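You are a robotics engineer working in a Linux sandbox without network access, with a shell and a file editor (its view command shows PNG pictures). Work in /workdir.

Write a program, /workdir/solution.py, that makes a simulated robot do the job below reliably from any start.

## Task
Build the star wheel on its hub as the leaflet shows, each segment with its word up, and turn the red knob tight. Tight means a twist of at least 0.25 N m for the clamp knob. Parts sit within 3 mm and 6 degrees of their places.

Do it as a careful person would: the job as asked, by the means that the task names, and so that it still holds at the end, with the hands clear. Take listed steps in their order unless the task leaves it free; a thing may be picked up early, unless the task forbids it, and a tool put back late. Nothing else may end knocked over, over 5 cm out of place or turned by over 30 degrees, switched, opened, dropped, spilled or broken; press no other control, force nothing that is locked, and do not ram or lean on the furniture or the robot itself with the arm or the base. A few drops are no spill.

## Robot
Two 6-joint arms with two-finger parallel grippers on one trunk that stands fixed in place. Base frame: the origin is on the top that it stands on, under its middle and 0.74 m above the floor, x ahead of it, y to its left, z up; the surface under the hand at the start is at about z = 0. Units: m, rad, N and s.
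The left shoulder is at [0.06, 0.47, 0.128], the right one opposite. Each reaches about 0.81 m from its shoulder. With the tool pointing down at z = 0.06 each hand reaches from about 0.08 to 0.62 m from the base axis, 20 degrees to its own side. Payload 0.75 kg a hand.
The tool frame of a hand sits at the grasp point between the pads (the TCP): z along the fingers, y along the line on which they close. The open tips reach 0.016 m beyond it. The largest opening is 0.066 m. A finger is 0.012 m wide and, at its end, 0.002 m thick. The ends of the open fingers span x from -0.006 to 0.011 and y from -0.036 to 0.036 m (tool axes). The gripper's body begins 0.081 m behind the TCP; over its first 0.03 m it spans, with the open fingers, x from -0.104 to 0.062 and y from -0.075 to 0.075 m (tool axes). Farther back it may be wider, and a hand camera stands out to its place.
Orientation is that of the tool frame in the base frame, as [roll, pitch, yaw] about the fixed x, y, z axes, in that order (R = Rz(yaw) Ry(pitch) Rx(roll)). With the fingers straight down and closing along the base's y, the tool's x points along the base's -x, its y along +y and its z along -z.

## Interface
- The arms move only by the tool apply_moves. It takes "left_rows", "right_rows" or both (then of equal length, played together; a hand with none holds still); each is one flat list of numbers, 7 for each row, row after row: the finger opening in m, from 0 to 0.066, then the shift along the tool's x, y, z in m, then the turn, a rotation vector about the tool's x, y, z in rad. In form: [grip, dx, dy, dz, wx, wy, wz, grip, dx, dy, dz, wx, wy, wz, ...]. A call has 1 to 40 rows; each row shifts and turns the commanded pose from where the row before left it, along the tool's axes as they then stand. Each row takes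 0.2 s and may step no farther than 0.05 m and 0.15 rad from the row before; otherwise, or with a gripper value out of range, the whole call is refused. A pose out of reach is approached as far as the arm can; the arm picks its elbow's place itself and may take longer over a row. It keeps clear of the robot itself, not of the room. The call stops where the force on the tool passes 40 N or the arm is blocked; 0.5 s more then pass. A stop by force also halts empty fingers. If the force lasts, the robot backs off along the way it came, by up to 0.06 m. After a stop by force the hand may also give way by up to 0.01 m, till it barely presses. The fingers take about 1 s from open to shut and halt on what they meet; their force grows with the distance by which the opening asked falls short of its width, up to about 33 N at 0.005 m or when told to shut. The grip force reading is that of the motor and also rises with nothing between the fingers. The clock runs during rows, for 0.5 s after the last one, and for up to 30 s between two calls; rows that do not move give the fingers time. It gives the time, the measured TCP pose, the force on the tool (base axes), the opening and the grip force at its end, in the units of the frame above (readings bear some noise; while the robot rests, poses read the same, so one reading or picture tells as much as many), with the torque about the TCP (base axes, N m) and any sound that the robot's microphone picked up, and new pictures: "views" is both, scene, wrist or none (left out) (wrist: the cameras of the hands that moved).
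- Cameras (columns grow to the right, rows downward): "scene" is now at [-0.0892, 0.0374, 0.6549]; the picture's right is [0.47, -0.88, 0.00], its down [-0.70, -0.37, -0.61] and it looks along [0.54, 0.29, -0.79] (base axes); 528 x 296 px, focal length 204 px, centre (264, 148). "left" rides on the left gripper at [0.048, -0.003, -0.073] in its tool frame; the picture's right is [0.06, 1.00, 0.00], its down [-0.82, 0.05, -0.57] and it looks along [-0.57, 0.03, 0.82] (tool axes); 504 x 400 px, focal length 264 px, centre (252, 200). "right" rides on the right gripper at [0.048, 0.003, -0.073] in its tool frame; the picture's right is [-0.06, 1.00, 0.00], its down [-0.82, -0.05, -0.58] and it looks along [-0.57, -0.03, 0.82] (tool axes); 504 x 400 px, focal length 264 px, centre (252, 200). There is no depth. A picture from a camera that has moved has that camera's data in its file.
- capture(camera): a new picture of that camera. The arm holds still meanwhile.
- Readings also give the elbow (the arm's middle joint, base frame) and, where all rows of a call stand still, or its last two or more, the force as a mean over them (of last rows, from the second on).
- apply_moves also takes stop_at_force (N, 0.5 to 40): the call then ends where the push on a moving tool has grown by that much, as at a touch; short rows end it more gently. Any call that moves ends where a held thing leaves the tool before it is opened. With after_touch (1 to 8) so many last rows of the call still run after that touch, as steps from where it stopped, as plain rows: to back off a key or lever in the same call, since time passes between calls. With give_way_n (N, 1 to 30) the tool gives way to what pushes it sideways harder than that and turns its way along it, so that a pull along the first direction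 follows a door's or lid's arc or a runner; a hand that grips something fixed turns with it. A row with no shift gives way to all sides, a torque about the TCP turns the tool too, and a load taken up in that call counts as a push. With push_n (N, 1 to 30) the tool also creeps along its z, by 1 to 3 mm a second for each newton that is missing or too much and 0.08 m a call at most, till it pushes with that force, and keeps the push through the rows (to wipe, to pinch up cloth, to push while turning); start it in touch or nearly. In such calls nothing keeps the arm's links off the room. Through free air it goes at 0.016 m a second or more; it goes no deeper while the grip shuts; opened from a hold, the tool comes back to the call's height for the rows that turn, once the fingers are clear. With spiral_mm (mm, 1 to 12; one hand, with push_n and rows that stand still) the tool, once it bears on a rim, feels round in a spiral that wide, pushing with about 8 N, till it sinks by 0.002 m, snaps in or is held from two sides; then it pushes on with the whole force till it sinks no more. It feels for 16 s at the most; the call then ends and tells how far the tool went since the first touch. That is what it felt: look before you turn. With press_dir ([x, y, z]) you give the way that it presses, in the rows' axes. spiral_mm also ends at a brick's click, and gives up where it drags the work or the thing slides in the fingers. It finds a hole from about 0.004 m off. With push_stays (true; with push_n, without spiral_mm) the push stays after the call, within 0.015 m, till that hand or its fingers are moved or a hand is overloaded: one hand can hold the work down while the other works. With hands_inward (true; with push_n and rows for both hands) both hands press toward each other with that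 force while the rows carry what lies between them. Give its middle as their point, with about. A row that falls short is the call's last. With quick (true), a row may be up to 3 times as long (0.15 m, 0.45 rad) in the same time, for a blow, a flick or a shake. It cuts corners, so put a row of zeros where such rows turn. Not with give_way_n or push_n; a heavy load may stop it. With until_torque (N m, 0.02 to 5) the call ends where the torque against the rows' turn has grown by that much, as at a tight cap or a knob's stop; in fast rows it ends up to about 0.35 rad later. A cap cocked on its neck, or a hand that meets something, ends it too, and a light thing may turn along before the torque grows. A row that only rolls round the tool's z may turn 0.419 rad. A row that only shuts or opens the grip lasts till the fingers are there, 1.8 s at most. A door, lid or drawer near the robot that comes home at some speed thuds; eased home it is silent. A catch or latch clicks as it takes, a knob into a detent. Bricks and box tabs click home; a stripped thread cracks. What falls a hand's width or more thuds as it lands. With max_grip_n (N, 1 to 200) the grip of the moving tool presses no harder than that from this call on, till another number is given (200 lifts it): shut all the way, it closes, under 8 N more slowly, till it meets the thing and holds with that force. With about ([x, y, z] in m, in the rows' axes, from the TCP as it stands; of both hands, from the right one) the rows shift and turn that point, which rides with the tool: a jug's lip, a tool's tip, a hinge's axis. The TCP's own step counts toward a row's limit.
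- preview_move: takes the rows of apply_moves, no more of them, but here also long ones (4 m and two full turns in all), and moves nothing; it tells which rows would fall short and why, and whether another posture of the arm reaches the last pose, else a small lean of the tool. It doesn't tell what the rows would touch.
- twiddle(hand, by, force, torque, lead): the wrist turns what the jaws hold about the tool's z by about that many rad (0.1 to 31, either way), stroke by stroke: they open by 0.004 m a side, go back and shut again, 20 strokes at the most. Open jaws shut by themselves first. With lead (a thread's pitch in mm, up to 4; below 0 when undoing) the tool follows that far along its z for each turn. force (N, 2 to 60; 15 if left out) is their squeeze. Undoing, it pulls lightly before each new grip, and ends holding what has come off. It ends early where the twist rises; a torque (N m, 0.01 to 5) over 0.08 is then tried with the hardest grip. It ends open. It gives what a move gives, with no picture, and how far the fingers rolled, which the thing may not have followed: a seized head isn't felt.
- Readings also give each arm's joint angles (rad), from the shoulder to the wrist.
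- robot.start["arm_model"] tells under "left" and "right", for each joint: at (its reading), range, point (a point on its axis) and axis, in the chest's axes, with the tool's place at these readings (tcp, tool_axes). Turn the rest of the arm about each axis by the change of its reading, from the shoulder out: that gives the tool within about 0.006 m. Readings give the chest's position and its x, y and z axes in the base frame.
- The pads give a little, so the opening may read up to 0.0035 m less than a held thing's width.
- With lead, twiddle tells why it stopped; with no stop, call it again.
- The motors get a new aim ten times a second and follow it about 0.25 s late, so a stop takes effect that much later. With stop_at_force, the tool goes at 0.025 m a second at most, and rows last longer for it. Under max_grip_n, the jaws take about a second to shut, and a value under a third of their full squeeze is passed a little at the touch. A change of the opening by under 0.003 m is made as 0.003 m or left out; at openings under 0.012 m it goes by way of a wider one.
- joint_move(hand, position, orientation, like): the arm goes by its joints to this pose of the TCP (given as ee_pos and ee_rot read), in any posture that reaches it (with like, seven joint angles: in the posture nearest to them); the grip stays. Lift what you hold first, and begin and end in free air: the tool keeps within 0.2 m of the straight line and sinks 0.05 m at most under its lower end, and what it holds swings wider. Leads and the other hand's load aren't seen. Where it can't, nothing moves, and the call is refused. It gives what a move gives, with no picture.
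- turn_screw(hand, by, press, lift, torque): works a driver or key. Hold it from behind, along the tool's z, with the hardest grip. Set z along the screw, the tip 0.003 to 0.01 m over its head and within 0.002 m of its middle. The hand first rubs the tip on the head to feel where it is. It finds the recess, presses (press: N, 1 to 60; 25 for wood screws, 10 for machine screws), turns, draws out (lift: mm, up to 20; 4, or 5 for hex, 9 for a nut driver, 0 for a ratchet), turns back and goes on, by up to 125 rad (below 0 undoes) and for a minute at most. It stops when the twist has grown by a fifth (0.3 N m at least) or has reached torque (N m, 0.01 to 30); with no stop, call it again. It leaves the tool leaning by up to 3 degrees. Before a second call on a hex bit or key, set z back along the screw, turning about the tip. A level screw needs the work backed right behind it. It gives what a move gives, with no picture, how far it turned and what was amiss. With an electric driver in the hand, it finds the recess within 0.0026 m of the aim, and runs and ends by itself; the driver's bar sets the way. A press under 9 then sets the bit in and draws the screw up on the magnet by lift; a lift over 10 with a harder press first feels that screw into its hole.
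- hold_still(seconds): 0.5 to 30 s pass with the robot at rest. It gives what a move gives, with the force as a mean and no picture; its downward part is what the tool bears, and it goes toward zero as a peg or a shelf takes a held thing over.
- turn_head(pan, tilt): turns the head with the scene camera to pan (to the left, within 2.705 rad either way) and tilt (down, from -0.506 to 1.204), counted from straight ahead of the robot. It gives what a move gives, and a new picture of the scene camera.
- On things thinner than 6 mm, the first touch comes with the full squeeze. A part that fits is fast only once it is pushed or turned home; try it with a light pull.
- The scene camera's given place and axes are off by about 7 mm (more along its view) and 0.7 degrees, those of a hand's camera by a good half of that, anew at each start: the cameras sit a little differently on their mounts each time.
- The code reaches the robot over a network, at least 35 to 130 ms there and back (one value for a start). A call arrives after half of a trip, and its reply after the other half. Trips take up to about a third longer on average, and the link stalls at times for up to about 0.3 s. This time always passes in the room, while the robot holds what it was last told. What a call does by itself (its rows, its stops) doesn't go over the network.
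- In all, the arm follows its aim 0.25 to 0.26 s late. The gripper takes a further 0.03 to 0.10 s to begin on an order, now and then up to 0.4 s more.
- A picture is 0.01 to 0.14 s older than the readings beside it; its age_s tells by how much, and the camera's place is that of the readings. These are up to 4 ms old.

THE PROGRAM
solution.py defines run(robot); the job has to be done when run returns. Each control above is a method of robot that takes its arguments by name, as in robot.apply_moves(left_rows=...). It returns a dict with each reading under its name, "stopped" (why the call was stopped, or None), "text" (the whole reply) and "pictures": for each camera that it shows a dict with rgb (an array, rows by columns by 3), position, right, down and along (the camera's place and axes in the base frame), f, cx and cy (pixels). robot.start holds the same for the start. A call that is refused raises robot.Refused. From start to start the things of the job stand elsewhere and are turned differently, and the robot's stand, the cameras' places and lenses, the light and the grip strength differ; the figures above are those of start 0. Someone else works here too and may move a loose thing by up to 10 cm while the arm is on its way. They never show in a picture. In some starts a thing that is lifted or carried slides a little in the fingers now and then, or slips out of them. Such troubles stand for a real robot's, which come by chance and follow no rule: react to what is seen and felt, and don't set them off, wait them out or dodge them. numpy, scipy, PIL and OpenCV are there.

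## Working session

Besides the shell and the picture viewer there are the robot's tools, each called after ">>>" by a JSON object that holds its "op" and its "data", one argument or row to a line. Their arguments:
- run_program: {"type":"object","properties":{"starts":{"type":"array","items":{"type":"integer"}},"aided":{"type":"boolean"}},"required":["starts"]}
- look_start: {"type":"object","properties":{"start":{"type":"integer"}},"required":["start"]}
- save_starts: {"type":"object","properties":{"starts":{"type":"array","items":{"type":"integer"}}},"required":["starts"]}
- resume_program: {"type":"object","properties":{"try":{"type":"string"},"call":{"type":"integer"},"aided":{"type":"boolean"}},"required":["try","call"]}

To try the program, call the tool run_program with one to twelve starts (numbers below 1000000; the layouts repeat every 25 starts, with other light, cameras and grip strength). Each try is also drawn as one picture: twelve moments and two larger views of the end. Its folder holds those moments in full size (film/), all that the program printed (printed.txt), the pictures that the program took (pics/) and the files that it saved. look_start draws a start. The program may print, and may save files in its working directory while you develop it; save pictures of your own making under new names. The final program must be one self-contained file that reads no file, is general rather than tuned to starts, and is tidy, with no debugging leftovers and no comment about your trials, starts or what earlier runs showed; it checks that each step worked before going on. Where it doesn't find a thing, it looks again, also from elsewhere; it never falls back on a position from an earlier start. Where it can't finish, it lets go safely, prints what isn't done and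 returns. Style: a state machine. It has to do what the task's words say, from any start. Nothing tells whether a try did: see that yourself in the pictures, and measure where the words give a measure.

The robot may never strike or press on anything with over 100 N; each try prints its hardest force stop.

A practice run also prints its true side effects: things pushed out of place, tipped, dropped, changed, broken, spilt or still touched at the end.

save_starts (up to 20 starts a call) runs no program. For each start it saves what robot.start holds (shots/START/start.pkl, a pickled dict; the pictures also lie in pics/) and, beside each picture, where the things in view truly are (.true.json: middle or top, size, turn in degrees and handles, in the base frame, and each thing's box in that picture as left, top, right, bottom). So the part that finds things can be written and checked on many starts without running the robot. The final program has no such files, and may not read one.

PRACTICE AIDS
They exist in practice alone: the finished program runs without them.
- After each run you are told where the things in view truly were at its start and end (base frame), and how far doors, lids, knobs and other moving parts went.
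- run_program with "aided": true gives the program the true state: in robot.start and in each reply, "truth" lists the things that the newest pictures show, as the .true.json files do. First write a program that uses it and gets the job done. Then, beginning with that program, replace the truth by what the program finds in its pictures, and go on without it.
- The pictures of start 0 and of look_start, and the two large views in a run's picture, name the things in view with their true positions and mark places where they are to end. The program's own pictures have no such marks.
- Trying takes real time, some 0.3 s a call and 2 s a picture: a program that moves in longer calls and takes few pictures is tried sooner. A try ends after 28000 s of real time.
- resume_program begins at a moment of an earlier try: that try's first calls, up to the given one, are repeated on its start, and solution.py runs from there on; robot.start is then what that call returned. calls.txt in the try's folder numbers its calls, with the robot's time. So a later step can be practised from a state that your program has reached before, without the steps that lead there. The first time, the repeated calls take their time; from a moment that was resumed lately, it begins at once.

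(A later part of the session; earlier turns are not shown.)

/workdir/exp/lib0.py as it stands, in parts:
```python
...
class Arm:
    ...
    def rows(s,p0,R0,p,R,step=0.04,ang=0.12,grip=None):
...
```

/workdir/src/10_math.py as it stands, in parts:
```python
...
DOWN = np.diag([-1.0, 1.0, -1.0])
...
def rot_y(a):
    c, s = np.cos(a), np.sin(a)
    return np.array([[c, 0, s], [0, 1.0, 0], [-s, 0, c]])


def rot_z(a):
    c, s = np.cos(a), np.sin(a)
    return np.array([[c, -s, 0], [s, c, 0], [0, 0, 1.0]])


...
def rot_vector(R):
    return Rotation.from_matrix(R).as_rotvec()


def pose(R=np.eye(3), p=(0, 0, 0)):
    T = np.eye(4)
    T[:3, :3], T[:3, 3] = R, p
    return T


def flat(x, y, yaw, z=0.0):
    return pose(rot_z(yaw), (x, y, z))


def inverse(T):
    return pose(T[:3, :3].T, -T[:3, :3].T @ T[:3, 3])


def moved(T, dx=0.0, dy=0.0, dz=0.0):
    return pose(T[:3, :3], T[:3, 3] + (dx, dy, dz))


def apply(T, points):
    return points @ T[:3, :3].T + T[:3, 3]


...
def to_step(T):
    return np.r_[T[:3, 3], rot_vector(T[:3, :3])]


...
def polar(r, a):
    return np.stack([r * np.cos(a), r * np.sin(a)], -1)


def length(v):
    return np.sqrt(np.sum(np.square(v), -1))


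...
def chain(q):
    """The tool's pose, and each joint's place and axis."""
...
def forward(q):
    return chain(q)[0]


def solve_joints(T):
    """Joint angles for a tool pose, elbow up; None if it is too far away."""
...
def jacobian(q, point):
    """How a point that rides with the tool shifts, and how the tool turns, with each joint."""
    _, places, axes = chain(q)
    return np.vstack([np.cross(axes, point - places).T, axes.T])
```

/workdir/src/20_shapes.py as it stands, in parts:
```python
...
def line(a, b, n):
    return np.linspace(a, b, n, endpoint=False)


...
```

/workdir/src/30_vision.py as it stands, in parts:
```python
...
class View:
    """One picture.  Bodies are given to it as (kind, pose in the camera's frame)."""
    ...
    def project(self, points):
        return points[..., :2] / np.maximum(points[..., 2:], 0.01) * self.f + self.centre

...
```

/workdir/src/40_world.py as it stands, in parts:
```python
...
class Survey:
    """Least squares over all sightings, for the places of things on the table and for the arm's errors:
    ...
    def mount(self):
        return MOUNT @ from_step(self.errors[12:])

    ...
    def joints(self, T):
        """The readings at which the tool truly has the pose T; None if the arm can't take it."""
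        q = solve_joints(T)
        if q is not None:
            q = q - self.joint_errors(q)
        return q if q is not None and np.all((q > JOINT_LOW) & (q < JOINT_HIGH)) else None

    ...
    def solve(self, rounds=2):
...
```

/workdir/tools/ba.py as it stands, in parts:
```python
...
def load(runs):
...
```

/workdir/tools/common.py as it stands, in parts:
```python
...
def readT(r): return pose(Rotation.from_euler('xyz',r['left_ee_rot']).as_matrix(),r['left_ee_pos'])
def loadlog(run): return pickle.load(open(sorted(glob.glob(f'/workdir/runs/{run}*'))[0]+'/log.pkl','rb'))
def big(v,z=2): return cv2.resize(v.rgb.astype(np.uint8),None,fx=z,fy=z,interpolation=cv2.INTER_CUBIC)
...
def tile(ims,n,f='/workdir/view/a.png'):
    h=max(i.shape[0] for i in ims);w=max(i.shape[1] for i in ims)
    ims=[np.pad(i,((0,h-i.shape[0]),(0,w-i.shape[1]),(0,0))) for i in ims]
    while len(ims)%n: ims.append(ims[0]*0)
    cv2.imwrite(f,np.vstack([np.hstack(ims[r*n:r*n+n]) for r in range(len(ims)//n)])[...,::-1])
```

View /workdir/view/a.png

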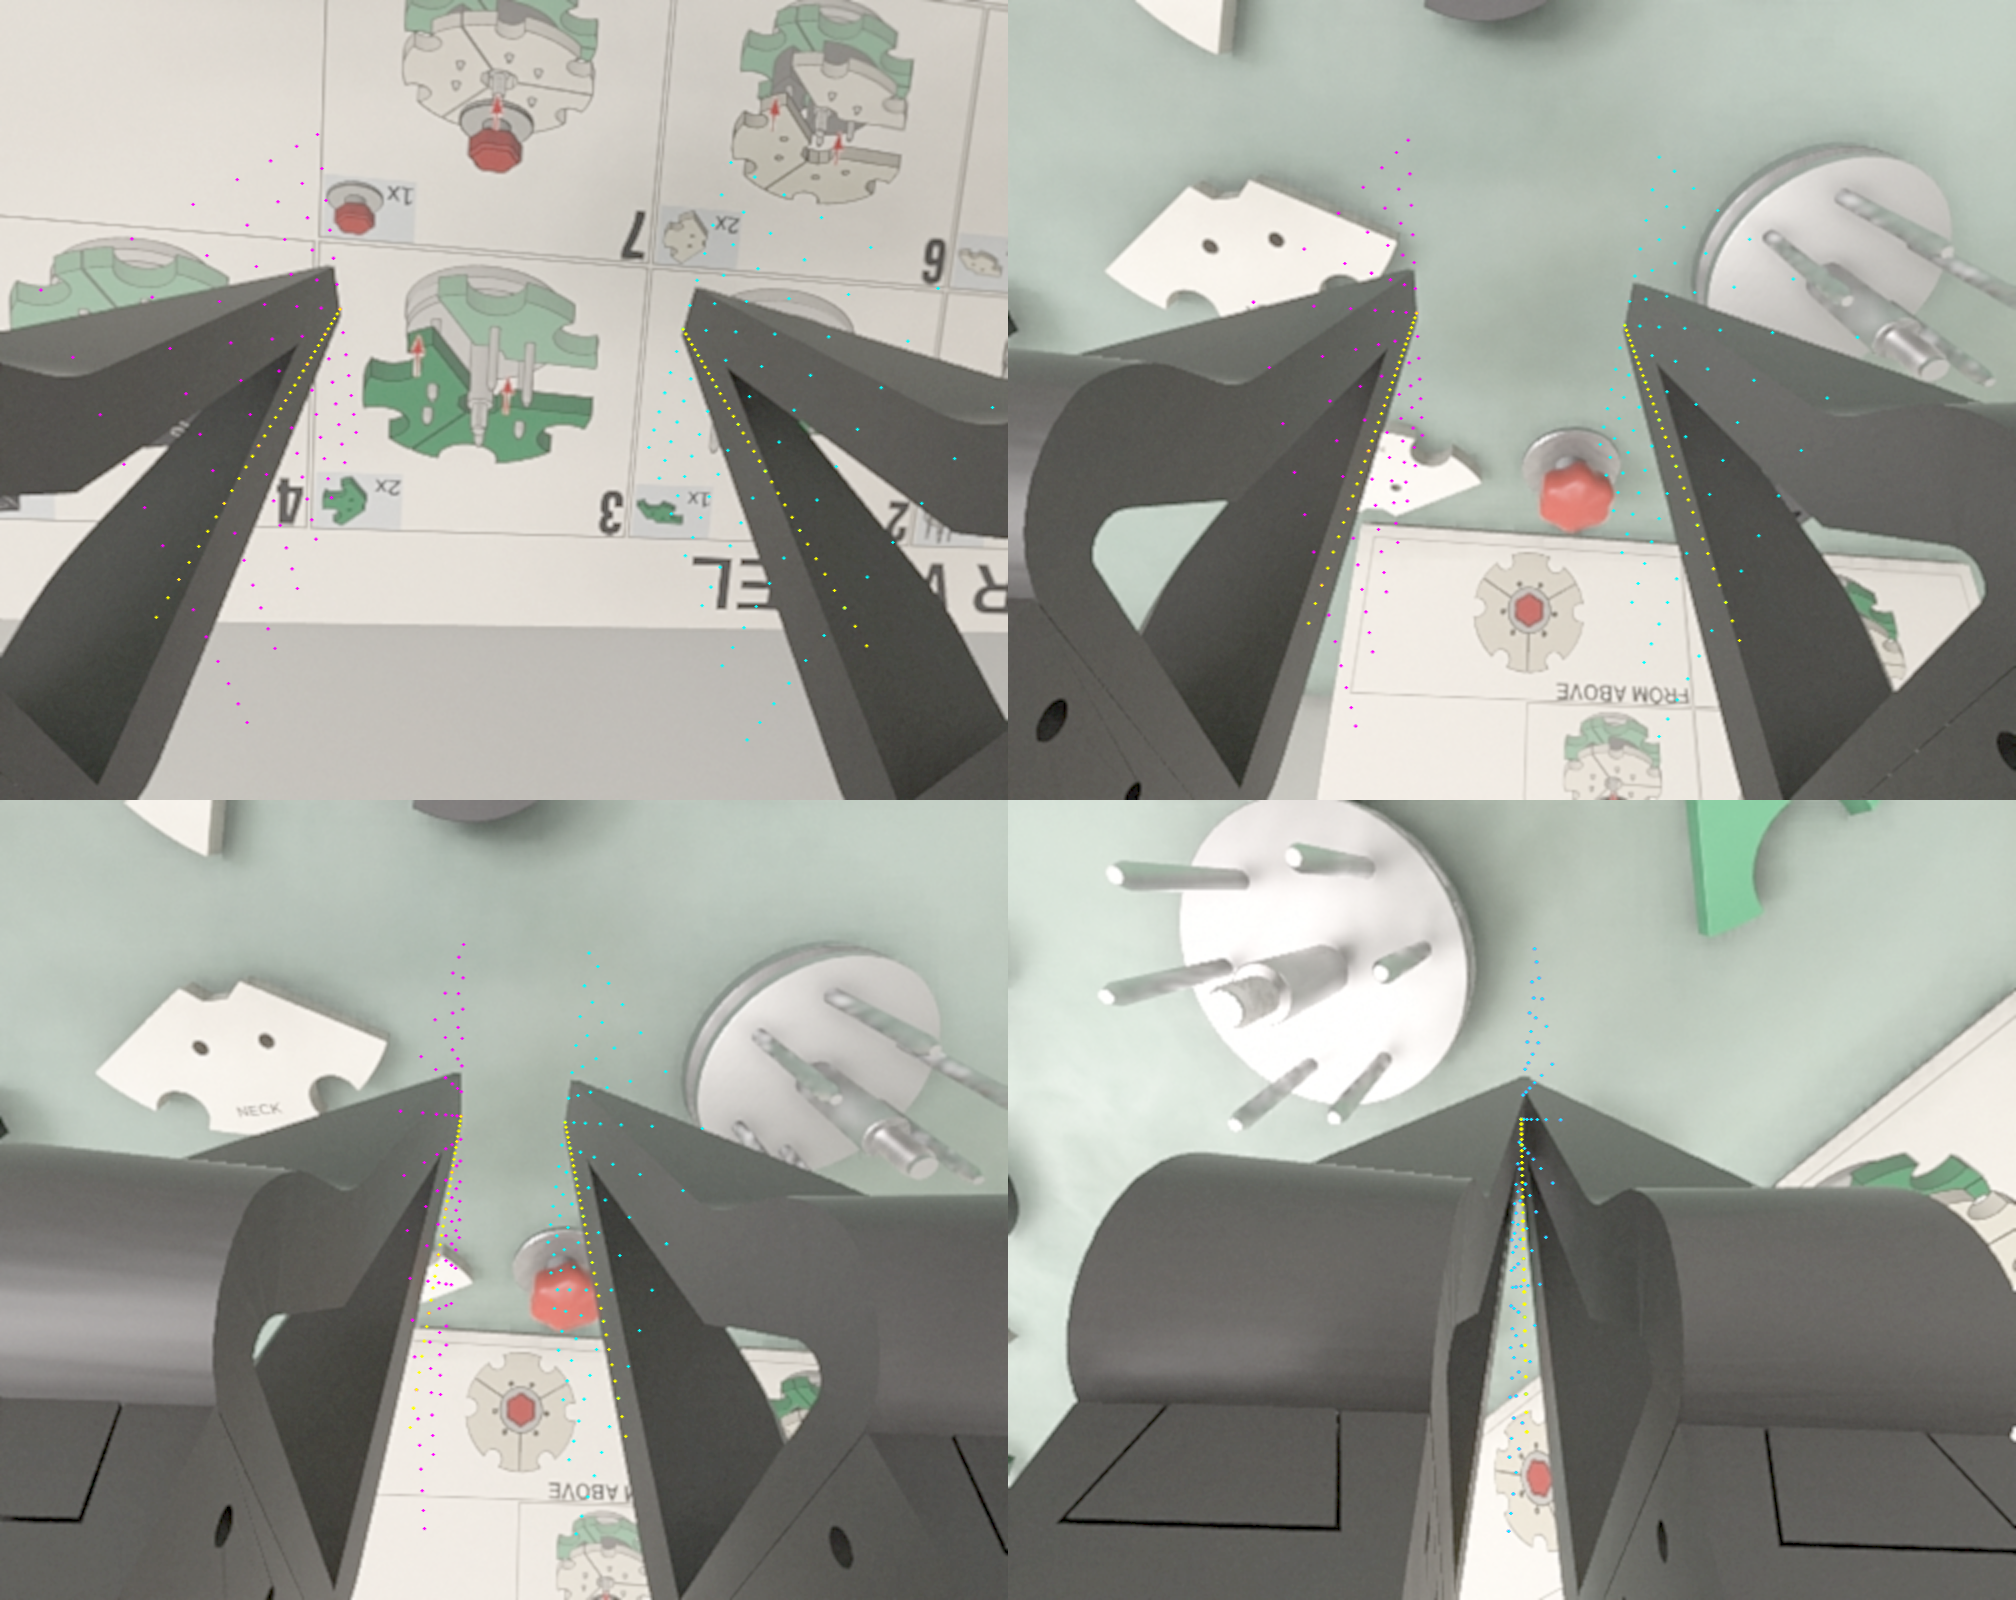

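```bash
cd /workdir; cat > tools/t10.py <<'E'
from common import *
from scipy.optimize import least_squares
S=Survey();S.errors=pickle.load(open('view/err0.pkl','rb'));M=S.mount()
L=loadlog('006');v=View([r for t,r in L if t=='grip'][0]['pictures']['left'])
def tri(obs):
    f=lambda x:np.concatenate([v.project(apply(inverse(M),np.array([x[0],sg*(w/2+x[1]),x[2]])))-uv for w,sg,uv in obs])
    r=least_squares(f,[0,0,-.02]);print(r.x,r.fun.round())
tri([(.04,-1,(31,177)),(.02,-1,(95,178)),(0,-1,(151,181)),(0,1,(377,193)),(.02,1,(435,197))])
tri([(.066,-1,(69,400)),(.066,1,(420,400)),(.04,-1,(131,400)),(.04,1,(370,400)),(.02,-1,(176,400)),(.02,1,(325,400)),(0,-1,(226,400)),(0,1,(279,400))])
tri([(.066,-1,(166,133)),(.066,1,(347,144)),(.04,-1,(202,134)),(.04,1,(312,141)),(.02,-1,(230,136)),(.02,1,(285,140)),(0,-1,(258,138))])
tri([(.066,-1,(170,156)),(.066,1,(341,165)),(.04,-1,(204,157)),(.04,1,(308,163)),(.02,-1,(230,159)),(.02,1,(282,162))])
tri([(.04,-1,(62,182)),(.02,-1,(145,186)),(0,-1,(232,189)),(0,1,(311,195))])
tri([(.02,-1,(0,173)),(0,-1,(95,177)),(0,1,(440,195))])
E
python3 tools/t10.py; cat runs/005_start0/calls.txt | head -20; python3 - <<'E'
import pickle,glob
L=pickle.load(open('/workdir/runs/006_start0/log.pkl','rb'))
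print(L[3][1]['text']);print(L[0][1].keys());print(L[0][1]['truth'][:2])
E
```

```text
[ 0.0212  0.0195 -0.0372] [ 2. -2. -2.  0.  2.  1.  2.  1. -0.  0.]
[-0.0243  0.0062 -0.0535] [ 2. -5.  4.  5.  0. -4. -3.  4.  1. -2. -2.  2. -3. -1. -0.  1.]
[0.0086 0.     0.0159] [ 0. -0.  0. -1.  1.  1.  0.  0.  0.  0.  0. -0. -0.  0.]
[-0.0005  0.      0.016 ] [-0. -1. -0.  0. -0.  0. -0.  0.  0. -0. -0. -0.]
[ 0.0282  0.0051 -0.0493] [ 1. -1.  5. -0.  3.  2.  8.  0.]
[ 0.029   0.021  -0.0492] [ 8. -1.  2.  0. 12.  2.]
1 1.4 s joint_move
2 6.4 s apply_moves
3 6.4 s capture
4 8.4 s apply_moves
5 8.5 s capture
6 11.1 s apply_moves
7 11.1 s capture
8 13.1 s apply_moves
9 13.2 s capture
10 15.9 s apply_moves
11 15.9 s capture
12 17.9 s apply_moves
13 18.0 s capture
14 20.5 s apply_moves
15 20.6 s capture
16 22.6 s apply_moves
17 22.7 s capture
18 25.2 s apply_moves
19 25.3 s capture
20 27.3 s apply_moves
clock: 5.1
left_ee_pos: [0.2848, 0.0794, 0.0794]
left_ee_rot: [3.126, -0.316, 2.089]
left_force: [-2.6, 4.2, -0.8]
left_ft_torque: [-0.04, -0.01, 0.01]
left_width: 0.0659
left_grip_force: 0.1
left_joint angles: [1.054, 0.611, 0.0, 1.197, -0.014, 1.649, 0.0]
left_elbow: [0.169, 0.2779, 0.34]
right_ee_pos: [0.3949, -0.4697, 0.202]
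right_ee_rot: [3.141, -0.019, -3.135]
right_force: [0.7, -0.5, 0.9]
right_ft_torque: [0.01, 0.06, 0.03]
right_width: 0.0659
right_grip_force: 0.1
right_joint angles: [0.002, -0.065, 0.0, 1.733, 0.0, 1.492, -0.007]
right_elbow: [0.0998, -0.4701, 0.4311]
left joints allow a turn about the tool's z of: [2.967, -2.967]
chest position: [-0.0001, 0.0, 0.1279]
chest axes: [[1.0, 0.0, 0.0], [0.0, 1.0, 0.0], [0.0, 0.0, 1.0]]
head pan, tilt: [0.487, 0.909]
dict_keys(['stopped', 'text', 'clock', 'left_ee_pos', 'left_ee_rot', 'left_force', 'left_ft_torque', 'left_width', 'left_grip_force', 'left_joint angles', 'left_elbow', 'right_ee_pos', 'right_ee_rot', 'right_force', 'right_ft_torque', 'right_width', 'right_grip_force', 'right_joint angles', 'right_elbow', 'chest position', 'chest axes', 'head pan, tilt', 'truth', 'pictures', 'arm_model'])
[{'name': 'star wheel hub', 'centre': [0.367, 0.235, 0.046], 'size': [0.1, 0.1, 0.092], 'yaw': -53.0, 'tilt': 0, 'foot_top_z': [0.0, 0.092]}, {'name': 'green star segment', 'centre': [0.2, 0.386, 0.007], 'size': [0.127, 0.066, 0.014], 'yaw': -172.0, 'tilt': 0, 'foot_top_z': [0.0, 0.014]}]
```

```bash
cd /workdir; sed -i 's/^JOINT_LOW = .*/JOINT_LOW = np.array([-2.9, -1.72, 0.33, -2.9, 0.15, -2.9])/; s/^JOINT_HIGH = .*/JOINT_HIGH = np.array([2.9, 1.13, 3.0, 2.9, 2.11, 2.9])/' src/10_math.py
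cat > src/50_arm.py <<'E'

# ---------------------------------------------------------------- moving the arm

OPEN = 0.066
PINCH = np.array([0.004, 0.0, 0.016])


class Trouble(Exception):
    """A step didn't go as planned."""


def read_pose(reply, side="left"):
    return pose(Rotation.from_euler("xyz", reply[side + "_ee_rot"]).as_matrix(), reply[side + "_ee_pos"])


def rows_between(poses, grip):
    return [float(x) for a, b in zip(poses, poses[1:]) for x in (grip, *to_step(inverse(a) @ b))]


class Arm:
    """The left arm.  Its joints trail their command by a dead band, so the command leads them by as much."""
    DEAD_BAND = np.array([0.0055, 0.0115, 0.007, 0.0025, 0.0025, 0.006])

    def __init__(self, robot, survey):
        self.robot, self.survey, self.grip = robot, survey, OPEN
        self.bias = np.array([0, -0.008, -0.003, 0, 0, 0])
        self.read(robot.start)
        self.command = self.q.copy()

    def read(self, reply):
        self.reply, self.width, self.force = reply, reply["left_width"], np.array(reply["left_force"])
        q, T = np.delete(reply["left_joint angles"], 2), read_pose(reply)
        F, weight = forward(q), np.repeat([6.0, 1.0], 3)
        miss = np.r_[T[:3, 3] - F[:3, 3], rot_vector(T[:3, :3] @ F[:3, :3].T)] * weight
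        J = jacobian(q, F[:3, 3]) * weight[:, None]
        self.q = q + np.linalg.solve(J.T @ J + np.eye(6), J.T @ miss)

    @property
    def tool(self):
        return self.survey.tool(self.q)

    def play(self, commands, pace=1.0, **options):
        """Plays joint commands as rows.  Returns why the arm stopped short, or None."""
        steps = [self.command]
        for q in commands:
            turn = np.abs(q - steps[-1])
            size = to_step(inverse(forward(steps[-1])) @ forward(q))
            n = int(max(length(size[:3]) / 0.04, length(size[3:]) / 0.125, turn.max() / 0.14) / pace) + 1
            steps += list(np.linspace(steps[-1], q, n + 1)[1:])
        for first in range(0, len(steps) - 1, 40):
            chunk = steps[first:first + 41]
            self.read(self.robot.apply_moves(left_rows=rows_between([forward(q) for q in chunk], self.grip), **options))
            self.command = chunk[-1]
            stop = self.reply["stopped"] or ("out of reach" if "out of reach" in self.reply["text"] else None)
            if stop:
                self.command = self.q.copy()
                return stop
        return None

    def follow(self, path, pace=1.0, **options):
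        """Takes the joints along a path."""
        commands, last, lead = [], self.q, np.clip(self.command - self.q - self.bias, -self.DEAD_BAND, self.DEAD_BAND)
        for q in path:
            lead = np.clip(lead + 5 * (q - last), -self.DEAD_BAND, self.DEAD_BAND)
            commands.append(q + self.bias + lead)
            last = q
        stop = self.play(commands, pace, **options)
        if not stop:
            self.bias = np.clip(self.bias + 0.6 * (last - self.q), -0.035, 0.035)
        return stop

    def nudge(self, change, **options):
        """Moves the joints a little, first taking up the dead band of those that turn round."""
        way = np.sign(change) * np.clip(np.abs(change) / 0.001, 0, 1)
        slack = np.maximum(0.7 * self.DEAD_BAND - np.sign(change) * (self.command - self.q - self.bias), 0)
        return self.play([self.command + change + way * slack], **options)

    def miss(self, target, point):
        """The shift of a point of the tool, and the turn, that are lacking to a true pose."""
        T = self.tool
        return np.r_[apply(target, point) - apply(T, point), rot_vector(target[:3, :3] @ T[:3, :3].T)]

    def correction(self, miss, point):
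        """Joint changes that make up for a miss, sparing the joints with much friction."""
        weight = 1 / np.array([0.0002, 0.0002, 0.0006, 0.006, 0.006, 0.003])
        J = jacobian(self.q, apply(forward(self.q), point)) * weight[:, None]
        against = np.linalg.solve(J, miss * weight) * (self.command - self.q - self.bias) < 0
        cost = np.where(against, self.DEAD_BAND / 0.004, 0.3) / 0.004
        return np.linalg.solve(J.T @ J + np.diag(cost ** 2), J.T @ (miss * weight))

    def settle(self, target, point=PINCH, within=0.0006, tries=8):
        for _ in range(tries):
            miss = self.miss(target, point)
            if length(miss / (1, 1, 2, 25, 25, 15)) < within:
                return True
            if self.nudge(self.correction(miss, point)):
                raise Trouble("the hand met something")
        return False

    def set_grip(self, opening, **options):
        self.grip = opening
        self.play([self.command], **options)

    def look(self):
        view = View(self.robot.capture(camera="left")["pictures"]["left"])
        view.joints, view.camera = self.q, self.tool @ self.survey.mount()
        for side in (1, -1):
            corners = np.array([(0.0086, 0, 0.016), (-0.0005, 0, 0.016), (-0.0243, 0.0062, -0.0535),
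                                (0.0212, 0.0195, -0.0372)]) + (0, self.width / 2, 0)
            front, back, heel, ridge = view.project(apply(inverse(self.survey.mount()), corners * (1, side, 1)))
            far = side * 600
            outline = [front, back, heel + 0.2 * (heel - back), heel + (far, 80), ridge + (far, -10), ridge]
            outline = [np.round(outline).astype(np.int32)]
            cv2.fillPoly(view.free, outline, 0)
            cv2.polylines(view.free, outline, True, 0, 9)
        return view

E
cat > src/95_debug.py <<'E'

import pickle, time
np.set_printoptions(precision=4, suppress=True, linewidth=200)
LOG = []
class Logged:
    def __init__(s, robot): s._r = robot; s.start = robot.start; s.Refused = robot.Refused; LOG.append(('start', {}, robot.start))
    def __getattr__(s, name):
        f = getattr(s._r, name)
        def g(**kw):
            r = f(**kw); LOG.append((name, kw, r)); return r
        return g
def kind_of(n):
    for k,v in(('green star','green'),('white star','white'),('spacer','spacer'),('wheel hub','hub'),('clamp','knob')):
        if k in n: return v
def truepose(t):
    k=kind_of(t['name']);y=np.radians(t['yaw']-(0 if k=='knob' else 90));off={'green':.0411,'white':.0411,'spacer':.0306}.get(k,0)
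    return flat(t['centre'][0]-off*np.cos(y),t['centre'][1]-off*np.sin(y),y,t['foot_top_z'][0])
def extra(r): return [l for l in r['text'].split('\n') if not l.startswith(('clock','left_','right_','chest','head','left joints allow','right joints allow','taken','stops so'))]
E
cat > exp/e5.py <<'E'
def run(robot):
    robot=Logged(robot);a=Arm(robot,Survey());rng=np.random.default_rng(0);S=a.survey
    pt=np.array([.035,0,.016])
    for i in range(24):
        T=pose(rot_z(rng.uniform(-2.2,1))@DOWN,[rng.uniform(.3,.45),rng.uniform(.12,.33),.2])
        a.follow([S.joints(T)]);e0=a.miss(T,pt)
        T=moved(T,dz=-.04);a.follow([S.joints(moved(T,dz=.02)),S.joints(T)],pace=.3);o=[]
        e1=a.miss(T,pt)
        for k in range(7):
            e=a.miss(T,pt);o.append(length(e[:2])*1000)
            if i%2: a.nudge(a.correction(e,pt))
            else: a.nudge(np.linalg.solve(jacobian(a.q,apply(forward(a.q),pt)),e))
        o2=[]
        for k in range(8):
            T=moved(T,dz=-.001);a.nudge(a.correction(a.miss(T,pt),pt));e=a.miss(T,pt);o2.append(length(e[:2])*1000)
        print(i%2,(e0*1000).round(1),(e1*1000).round(1),np.round(o,1),np.round(o2,1),(e*1000).round(1),(a.bias*1000).round())
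    pickle.dump(LOG,open('log.pkl','wb'))
E
cat src/[1-5]*.py src/95_debug.py exp/e5.py > solution.py
```

```text
(no output)
```

>>> {"op": "run_program", "data": {
  "starts": [3],
  "aided": true
}}

```text
start 3: the program ran to its end; ended at 382 s after 408 calls; force stops 0; side effects: none; picture: runs/008_start3/film.png
truly, at the start (base frame, m): star wheel hub middle [0.349, 0.173, 0.046], turned 113.0 degrees; green star segment middle [0.265, 0.49, 0.007], turned 79.0 degrees; spacer block middle [0.186, 0.198, 0.014], turned -28.0 degrees; white star segment middle [0.195, 0.087, 0.006], turned 170.0 degrees; green star segment middle [0.384, 0.427, 0.007], turned 88.0 degrees; spacer block middle [0.277, 0.296, 0.014], turned 12.0 degrees; white star segment middle [0.354, -0.001, 0.006], turned -86.0 degrees; green star segment middle [0.505, 0.432, 0.007], turned 109.0 degrees; spacer block middle [0.427, 0.306, 0.014], turned 163.0 degrees; white star segment middle [0.484, -0.029, 0.006], turned -99.0 degrees; clamp knob middle [0.525, 0.227, 0.018], turned 93.0 degrees; solenoid coil middle [0.396, -0.268, 0.015], turned -90.0 degrees; valve island leaflet middle [0.666, -0.452, 0.133], turned -90.0 degrees; blue valve middle [0.292, -0.268, 0.013], turned -90.0 degrees; fittings block middle [0.432, -0.698, 0.01], turned -90.0 degrees; pressure gauge middle [0.46, -0.733, 0.039], turned -90.0 degrees
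truly, at the end (base frame, m): star wheel hub middle [0.349, 0.173, 0.046], turned 113.0 degrees; green star segment middle [0.265, 0.49, 0.007], turned 79.0 degrees; spacer block middle [0.186, 0.198, 0.014], turned -28.0 degrees; white star segment middle [0.195, 0.087, 0.006], turned 170.0 degrees; green star segment middle [0.384, 0.427, 0.007], turned 88.0 degrees; spacer block middle [0.277, 0.296, 0.014], turned 12.0 degrees; white star segment middle [0.354, -0.001, 0.006], turned -86.0 degrees; green star segment middle [0.505, 0.432, 0.007], turned 109.0 degrees; spacer block middle [0.427, 0.306, 0.014], turned 163.0 degrees; white star segment middle [0.484, -0.029, 0.006], turned -99.0 degrees; clamp knob middle [0.525, 0.227, 0.018], turned 93.0 degrees; solenoid coil middle [0.396, -0.268, 0.015], turned -90.0 degrees; star wheel leaflet middle [0.671, 0.242, 0.133], turned -90.0 degrees; valve island leaflet middle [0.666, -0.452, 0.133], turned -90.0 degrees; blue valve middle [0.292, -0.268, 0.013], turned -90.0 degrees; fittings block middle [0.432, -0.698, 0.01], turned -90.0 degrees
 -0.3 -0.1] [-2. -8. -4.  9. -1. -3.]
1 [-1.6 -0.3  0.5  0.3  1.  -4. ] [ 1.9  0.6  0.   0.7 -1.3  1.2] [2.  0.7 0.3 0.7 0.5 0.2 0.4] [1.1 0.7 1.1 0.6 1.1 1.  0.7 0.6] [ 0.1  0.6 -1.9  3.6 -3.2 -0.5] [-2. -8. -5.  9.  0. -4.]
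0 [-1.2 -1.3 -1.9  7.2  4.4 -0.7] [ 1.7  0.4 -0.6 -1.4 -0.1 -1.4] [1.7 1.1 1.5 0.9 0.8 0.8 0.4] [0.4 1.2 0.7 1.  1.6 1.5 1.1 0.3] [ 0.2 -0.2 -1.3 -0.4 -0.8 -0.8] [-0. -4. -6.  6. -0. -3.]
1 [ 1.3  2.1  1.8 -5.8 -4.8  4.7] [-2.1  0.8 -0.7  2.7 -0.5  4.9] [2.3 1.1 1.  0.7 0.5 1.  0.5] [1.5 0.2 0.5 0.3 0.3 0.2 0.6 0.3] [ 0.2 -0.2  1.7 -0.6 -0.6 -0.6] [ -2. -12.   3.   6.  -5.   0.]
0 [ 0.6 -0.2  0.1  1.5  4.5 -1.4] [-0.2 -0.2 -0.4  4.2  1.3 -1.5] [0.3 1.8 0.9 0.6 0.3 1.4 0.4] [1.6 1.3 0.3 0.4 0.3 0.4 0.4 0.3] [-0.  -0.3  0.5 -1.6 -2.  -1.7] [-2. -7. -2.  6.  1. -1.]
1 [ 0.3 -1.  -1.2 -0.6  0.  -1.9] [-0.9  1.1  0.6  2.9  3.  -6.9] [1.4 0.9 0.7 0.6 1.5 0.4 1.1] [0.1 0.5 1.  0.8 0.4 0.3 1.1 0.3] [-0.  -0.3  0.7  0.8 -2.   1.1] [-2. -5. -2.  6.  2. -6.]
0 [  1.7   0.4   1.5  -5.1 -11.4   0.1] [-1.9 -0.  -0.5  3.   4.7  2.7] [1.9 1.  0.6 1.9 0.7 0.9 0.7] [0.5 0.9 0.5 0.7 0.5 0.6 1.9 0.6] [ 0.  -0.6  0.4  1.2 -2.3  2. ] [-2. -9.  0.  5. -1. -4.]
1 [ 1.7  0.3  1.6 -9.6 -3.4 10. ] [-3.   0.4 -0.1  3.   0.5 -6.1] [3.  2.  0.5 0.4 0.5 2.1 0.8] [1.4 0.4 0.5 1.4 0.6 0.1 0.4 1.7] [-0.4 -1.6  3.1 -7.9 -3.3 -2.6] [ -2. -15.   8.   7.  -7.  -2.]
0 [ 0.6  0.3 -1.7  9.6  9.2 -0.1] [ 1.5 -0.6  0.2 -1.8 -2.1 -5.3] [1.7 1.1 0.5 0.4 0.5 0.3 0.6] [0.9 0.1 0.3 0.3 0.3 0.4 0.5 0.4] [-0.  -0.4  0.1 -1.1  1.2  0.5] [-4. -8.  2.  6. -2. -6.]
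1 [ 0.5 -1.1  2.8 -3.8 -5.4  0.7] [-0.8  0.5 -0.   1.1  0.5 -4. ] [0.9 1.4 1.  1.  1.1 2.1 0.3] [0.7 0.5 1.  1.2 0.5 0.8 0.6 0.7] [-0.  -0.7  0.4 -5.1  0.5 -1.4] [-2. -9. -1.  5. -0. -7.]
0 [-0.5 -0.9 -0.2 -3.1 -0.4 -3.5] [ 0.7  0.6 -0.9  3.5  0.5  8.1] [0.9 1.7 1.8 1.5 0.2 1.1 0.6] [1.2 1.4 0.5 0.9 0.9 0.5 1.  1. ] [-0.8 -0.6  2.2 -2.1  0.5 -0.9] [-2. -8. -1.  5. -1. -4.]
1 [-0.9  0.6 -1.9  3.8  4.9  1.3] [-0.2  0.1  0.   2.3 -2.  -5.4] [0.2 0.7 1.  1.  0.8 1.5 0.7] [0.4 0.9 0.9 0.6 1.  0.6 0.3 0.6] [ 0.3 -0.6  0.6 -3.9 -1.8  2.9] [-1. -7.  2.  3. -2. -5.]
0 [ 1.9 -1.9  1.5 -3.6 -6.   4.7] [-1.4 -0.8  0.4 -1.8  4.7 -2.3] [1.7 1.6 1.3 1.3 1.1 1.2 1.2] [0.8 0.7 0.9 0.5 0.7 0.5 0.7 0.3] [-0.3 -0.  -0.3 -1.3 -2.7  0.4] [ 1. -4. -7.  5.  2. -2.]
1 [-0.8  0.3 -2.5  4.4  7.1 -1.2] [-0.4 -0.2 -0.5  1.   0.2  3.5] [0.4 0.8 1.5 1.  1.  1.1 2.4] [0.5 0.1 0.7 0.5 1.3 1.  0.1 0.7] [-0.4 -0.5  0.7  0.9  1.1  1.7] [ 2. -2. -3.  4.  1.  1.]
```

```bash
cd /workdir; cat $(ls -d runs/* | tail -1)/printed.txt
```

```text
0 [  1.    0.4   5.2 -12.5  -1.3   4.1] [-2.8 -0.8 -1.6 -2.1  4.7 -0.9] [2.9 1.7 1.  1.4 2.4 2.  0.6] [0.8 1.7 1.7 1.3 0.5 0.5 0.3 0.9] [ 0.4  0.8 -0.4  4.4 -7.3 -4.3] [ -1. -14.  -2.   7.  -1.   0.]
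1 [-0.  -0.1 -4.  -0.2  9.4 -3. ] [-1.   0.  -1.6  6.2  5.5  1. ] [1.  0.5 1.4 0.6 0.8 0.8 0.9] [0.5 1.8 0.2 0.2 1.5 0.6 0.5 0.4] [ 0.   0.4 -0.7  2.2 -2.2  0.2] [-1. -8.  2.  7. -1. -0.]
0 [ 0.4 -0.2  3.2 -3.8 -2.5  3.5] [ 0.3  1.1 -1.1  3.4  1.3 -3.7] [1.1 0.9 1.4 1.8 1.1 2.4 1.3] [1.1 0.8 1.2 1.1 1.3 0.3 0.4 0.3] [ 0.2  0.1  0.4 -1.6  0.3  1.8] [-2. -8. -2.  7.  3. -2.]
1 [ 1.4 -0.2  2.4 -9.4 -9.4  3.8] [-0.8 -0.2  2.1 -0.2 -0.4 -2.7] [0.9 1.4 1.  0.8 0.5 0.6 1.4] [2.6 0.4 1.5 0.9 1.1 0.8 0.6 0.5] [-0.3  0.4 -1.1 -0.6 -1.9 -0.1] [ -2. -14.  -2.   7.  -0.  -1.]
0 [-1.  -0.3 -3.9  8.8 11.6 -2.5] [-0.  -0.4  0.3 -3.  -3.7  1.2] [0.4 0.6 0.5 0.7 0.8 0.5 0.3] [1.1 0.7 1.4 0.9 0.6 0.5 0.2 0.5] [-0.   0.5 -0.7  0.3  3.2  3.2] [ -0. -10.   1.   8.  -2.   0.]
1 [ 1.9  0.1  1.3 -1.5 -7.4  1.5] [-1.1 -1.3  0.2 -1.2  1.4  4.1] [1.7 0.5 0.1 0.8 1.4 1.6 2.1] [0.6 0.6 0.9 0.6 0.6 0.7 0.6 0.7] [ 0.7  0.3  0.5 -1.2 -2.1 -1. ] [  1. -10.  -2.   7.  -2.   4.]
0 [  2.9   1.    3.4 -10.2   0.2   2.1] [-1.6  0.6 -1.5  8.3  2.8 -3.1] [1.8 1.4 0.6 1.6 0.9 1.6 0.2] [0.3 0.9 1.  1.  1.1 0.8 1.5 0.4] [ 0.2  0.4  2.2 -1.3  3.6  2.5] [ -3. -10.  -6.   9.   2.   1.]
1 [-1.8  1.3 -2.3  4.8  1.1 -3.3] [ 0.3  0.2 -0.5 -4.4  3.2  4.4] [0.3 1.6 0.4 0.6 0.9 0.8 1.1] [1.8 0.5 1.  0.2 0.6 0.4 0.3 1.2] [ 0.9 -0.7  0.4  1.7 -7.  -5.6] [ -4. -12.   3.  10.  -2.  -0.]
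0 [ 1.7 -1.  -1.8  6.4  9.6 -3.4] [ 0.5  1.1  0.4  2.1 -2.5 -4. ] [1.2 0.7 0.5 0.4 0.5 1.  0.9] [0.4 0.8 0.9 0.4 0.6 1.3 0.5 0.4] [ 0.3 -0.4  0.5 -2.1 -4.5 -3.8] [-4. -3. -3.  7.  2. -4.]
1 [ 0.2 -1.4  2.8 -1.9 -7.7 -1.3] [-0.5  0.5 -1.3 -0.3  3.3 -3.9] [0.7 0.2 1.1 0.5 0.5 1.  0.7] [1.2 0.7 0.1 0.6 1.  0.4 0.4 0.4] [-0.3  0.3 -0.1  0.8 -0.7 -6.6] [-2. -5. -5.  7.  2. -5.]
0 [-0.1 -1.3  3.1 -7.7 -2.2 -0.4] [-0.4  0.6 -1.1 -1.5 -1.3  5.6] [0.7 1.2 1.3 0.5 1.1 1.8 0.4] [0.2 2.2 0.4 0.8 0.2 0.4 0.9 0.7] [ 0.2  0.6 -0.5  1.8 -0.3 -0.1] [-2. -8. -4.  9. -1. -3.]
1 [-1.6 -0.3  0.5  0.3  1.  -4. ] [ 1.9  0.6  0.   0.7 -1.3  1.2] [2.  0.7 0.3 0.7 0.5 0.2 0.4] [1.1 0.7 1.1 0.6 1.1 1.  0.7 0.6] [ 0.1  0.6 -1.9  3.6 -3.2 -0.5] [-2. -8. -5.  9.  0. -4.]
0 [-1.2 -1.3 -1.9  7.2  4.4 -0.7] [ 1.7  0.4 -0.6 -1.4 -0.1 -1.4] [1.7 1.1 1.5 0.9 0.8 0.8 0.4] [0.4 1.2 0.7 1.  1.6 1.5 1.1 0.3] [ 0.2 -0.2 -1.3 -0.4 -0.8 -0.8] [-0. -4. -6.  6. -0. -3.]
1 [ 1.3  2.1  1.8 -5.8 -4.8  4.7] [-2.1  0.8 -0.7  2.7 -0.5  4.9] [2.3 1.1 1.  0.7 0.5 1.  0.5] [1.5 0.2 0.5 0.3 0.3 0.2 0.6 0.3] [ 0.2 -0.2  1.7 -0.6 -0.6 -0.6] [ -2. -12.   3.   6.  -5.   0.]
0 [ 0.6 -0.2  0.1  1.5  4.5 -1.4] [-0.2 -0.2 -0.4  4.2  1.3 -1.5] [0.3 1.8 0.9 0.6 0.3 1.4 0.4] [1.6 1.3 0.3 0.4 0.3 0.4 0.4 0.3] [-0.  -0.3  0.5 -1.6 -2.  -1.7] [-2. -7. -2.  6.  1. -1.]
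1 [ 0.3 -1.  -1.2 -0.6  0.  -1.9] [-0.9  1.1  0.6  2.9  3.  -6.9] [1.4 0.9 0.7 0.6 1.5 0.4 1.1] [0.1 0.5 1.  0.8 0.4 0.3 1.1 0.3] [-0.  -0.3  0.7  0.8 -2.   1.1] [-2. -5. -2.  6.  2. -6.]
0 [  1.7   0.4   1.5  -5.1 -11.4   0.1] [-1.9 -0.  -0.5  3.   4.7  2.7] [1.9 1.  0.6 1.9 0.7 0.9 0.7] [0.5 0.9 0.5 0.7 0.5 0.6 1.9 0.6] [ 0.  -0.6  0.4  1.2 -2.3  2. ] [-2. -9.  0.  5. -1. -4.]
1 [ 1.7  0.3  1.6 -9.6 -3.4 10. ] [-3.   0.4 -0.1  3.   0.5 -6.1] [3.  2.  0.5 0.4 0.5 2.1 0.8] [1.4 0.4 0.5 1.4 0.6 0.1 0.4 1.7] [-0.4 -1.6  3.1 -7.9 -3.3 -2.6] [ -2. -15.   8.   7.  -7.  -2.]
0 [ 0.6  0.3 -1.7  9.6  9.2 -0.1] [ 1.5 -0.6  0.2 -1.8 -2.1 -5.3] [1.7 1.1 0.5 0.4 0.5 0.3 0.6] [0.9 0.1 0.3 0.3 0.3 0.4 0.5 0.4] [-0.  -0.4  0.1 -1.1  1.2  0.5] [-4. -8.  2.  6. -2. -6.]
1 [ 0.5 -1.1  2.8 -3.8 -5.4  0.7] [-0.8  0.5 -0.   1.1  0.5 -4. ] [0.9 1.4 1.  1.  1.1 2.1 0.3] [0.7 0.5 1.  1.2 0.5 0.8 0.6 0.7] [-0.  -0.7  0.4 -5.1  0.5 -1.4] [-2. -9. -1.  5. -0. -7.]
0 [-0.5 -0.9 -0.2 -3.1 -0.4 -3.5] [ 0.7  0.6 -0.9  3.5  0.5  8.1] [0.9 1.7 1.8 1.5 0.2 1.1 0.6] [1.2 1.4 0.5 0.9 0.9 0.5 1.  1. ] [-0.8 -0.6  2.2 -2.1  0.5 -0.9] [-2. -8. -1.  5. -1. -4.]
1 [-0.9  0.6 -1.9  3.8  4.9  1.3] [-0.2  0.1  0.   2.3 -2.  -5.4] [0.2 0.7 1.  1.  0.8 1.5 0.7] [0.4 0.9 0.9 0.6 1.  0.6 0.3 0.6] [ 0.3 -0.6  0.6 -3.9 -1.8  2.9] [-1. -7.  2.  3. -2. -5.]
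0 [ 1.9 -1.9  1.5 -3.6 -6.   4.7] [-1.4 -0.8  0.4 -1.8  4.7 -2.3] [1.7 1.6 1.3 1.3 1.1 1.2 1.2] [0.8 0.7 0.9 0.5 0.7 0.5 0.7 0.3] [-0.3 -0.  -0.3 -1.3 -2.7  0.4] [ 1. -4. -7.  5.  2. -2.]
1 [-0.8  0.3 -2.5  4.4  7.1 -1.2] [-0.4 -0.2 -0.5  1.   0.2  3.5] [0.4 0.8 1.5 1.  1.  1.1 2.4] [0.5 0.1 0.7 0.5 1.3 1.  0.1 0.7] [-0.4 -0.5  0.7  0.9  1.1  1.7] [ 2. -2. -3.  4.  1.  1.]
```

```bash
cd /workdir; cat > tools/t11.py <<'E'
from common import *
HS=np.array([(x,y,-0.095,0.014) for x in(-.01,.01) for y in np.linspace(-.061,.061,7)]+[(.052,0,-.079,.011),(.03,0,-.09,.012)]
 +[(x,y,z,.018) for x,z in((-.088,-.118),(-.066,-.128)) for y in(-.017,.017)]+[(-.035,0,-.125,.02),(0,0,-.125,.032),(0,0,-.165,.034),(0,0,-.205,.036)])
def fingers(w):
    h=np.array([0,.005,.01,.018,.028,.04,.055,.07,.085]);hh=np.minimum(h,.07)
    return np.array([(x,s*(w/2+y),.016-a,0) for s in(1,-1) for a,b in zip(h,hh) for x in(-.0005-.34*b,.0086+.27*b) for y in(.09*b,.002+.33*b)])
def armsph(q):
    T,pl,ax=chain(q);corner=SHOULDER+rot_z(-q[0])@rot_y(q[1])@(0,0,.3)
    P=np.vstack([line(SHOULDER,corner,6)[1:],[corner],line(pl[2],pl[3],6)])
    return np.c_[P,np.full(len(P),.03)]
def draw(v,Sp,z=2):
    o=big(v,z);o=(255*(o/255.)**.6).astype(np.uint8);Q=apply(inverse(v.camera),Sp[:,:3])
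    for p,d,r in zip(v.project(Q),Q[:,2],Sp[:,3]):
        if d>.02: cv2.circle(o,tuple(((p+.5)*z).astype(int)),int(max(1,r*v.f/d*z)),(255,0,255),1)
    return o
def base():
    a=np.arange(40)*PI/20
    return np.vstack([np.c_[polar(r,a)+c,np.full(40,z),np.zeros(40)] for r,z,c in[(.1,0,SHOULDER[:2]),(.1,.075,SHOULDER[:2]),(.06,.16,SHOULDER[:2]),(.045,0,(0,0)),(.025,.2,(0,0))]])
ims=[]
for t,r in loadlog('006'):
    if 'left_ee_pos' in r: last=r
    if t=='fing' or t=='start':
        v=View(r['pictures']['right' if t=='fing' else 'scene']);T=readT(last);q=solve_joints(T);H=np.vstack([HS,fingers(.066)])
        ims.append(draw(v,np.vstack([np.c_[apply(T,H[:,:3]),H[:,3]],armsph(q),base()])))
tile([ims[i] for i in(0,1,2,5)],2)
E
python3 tools/t11.py
```

```text
(no output)
```

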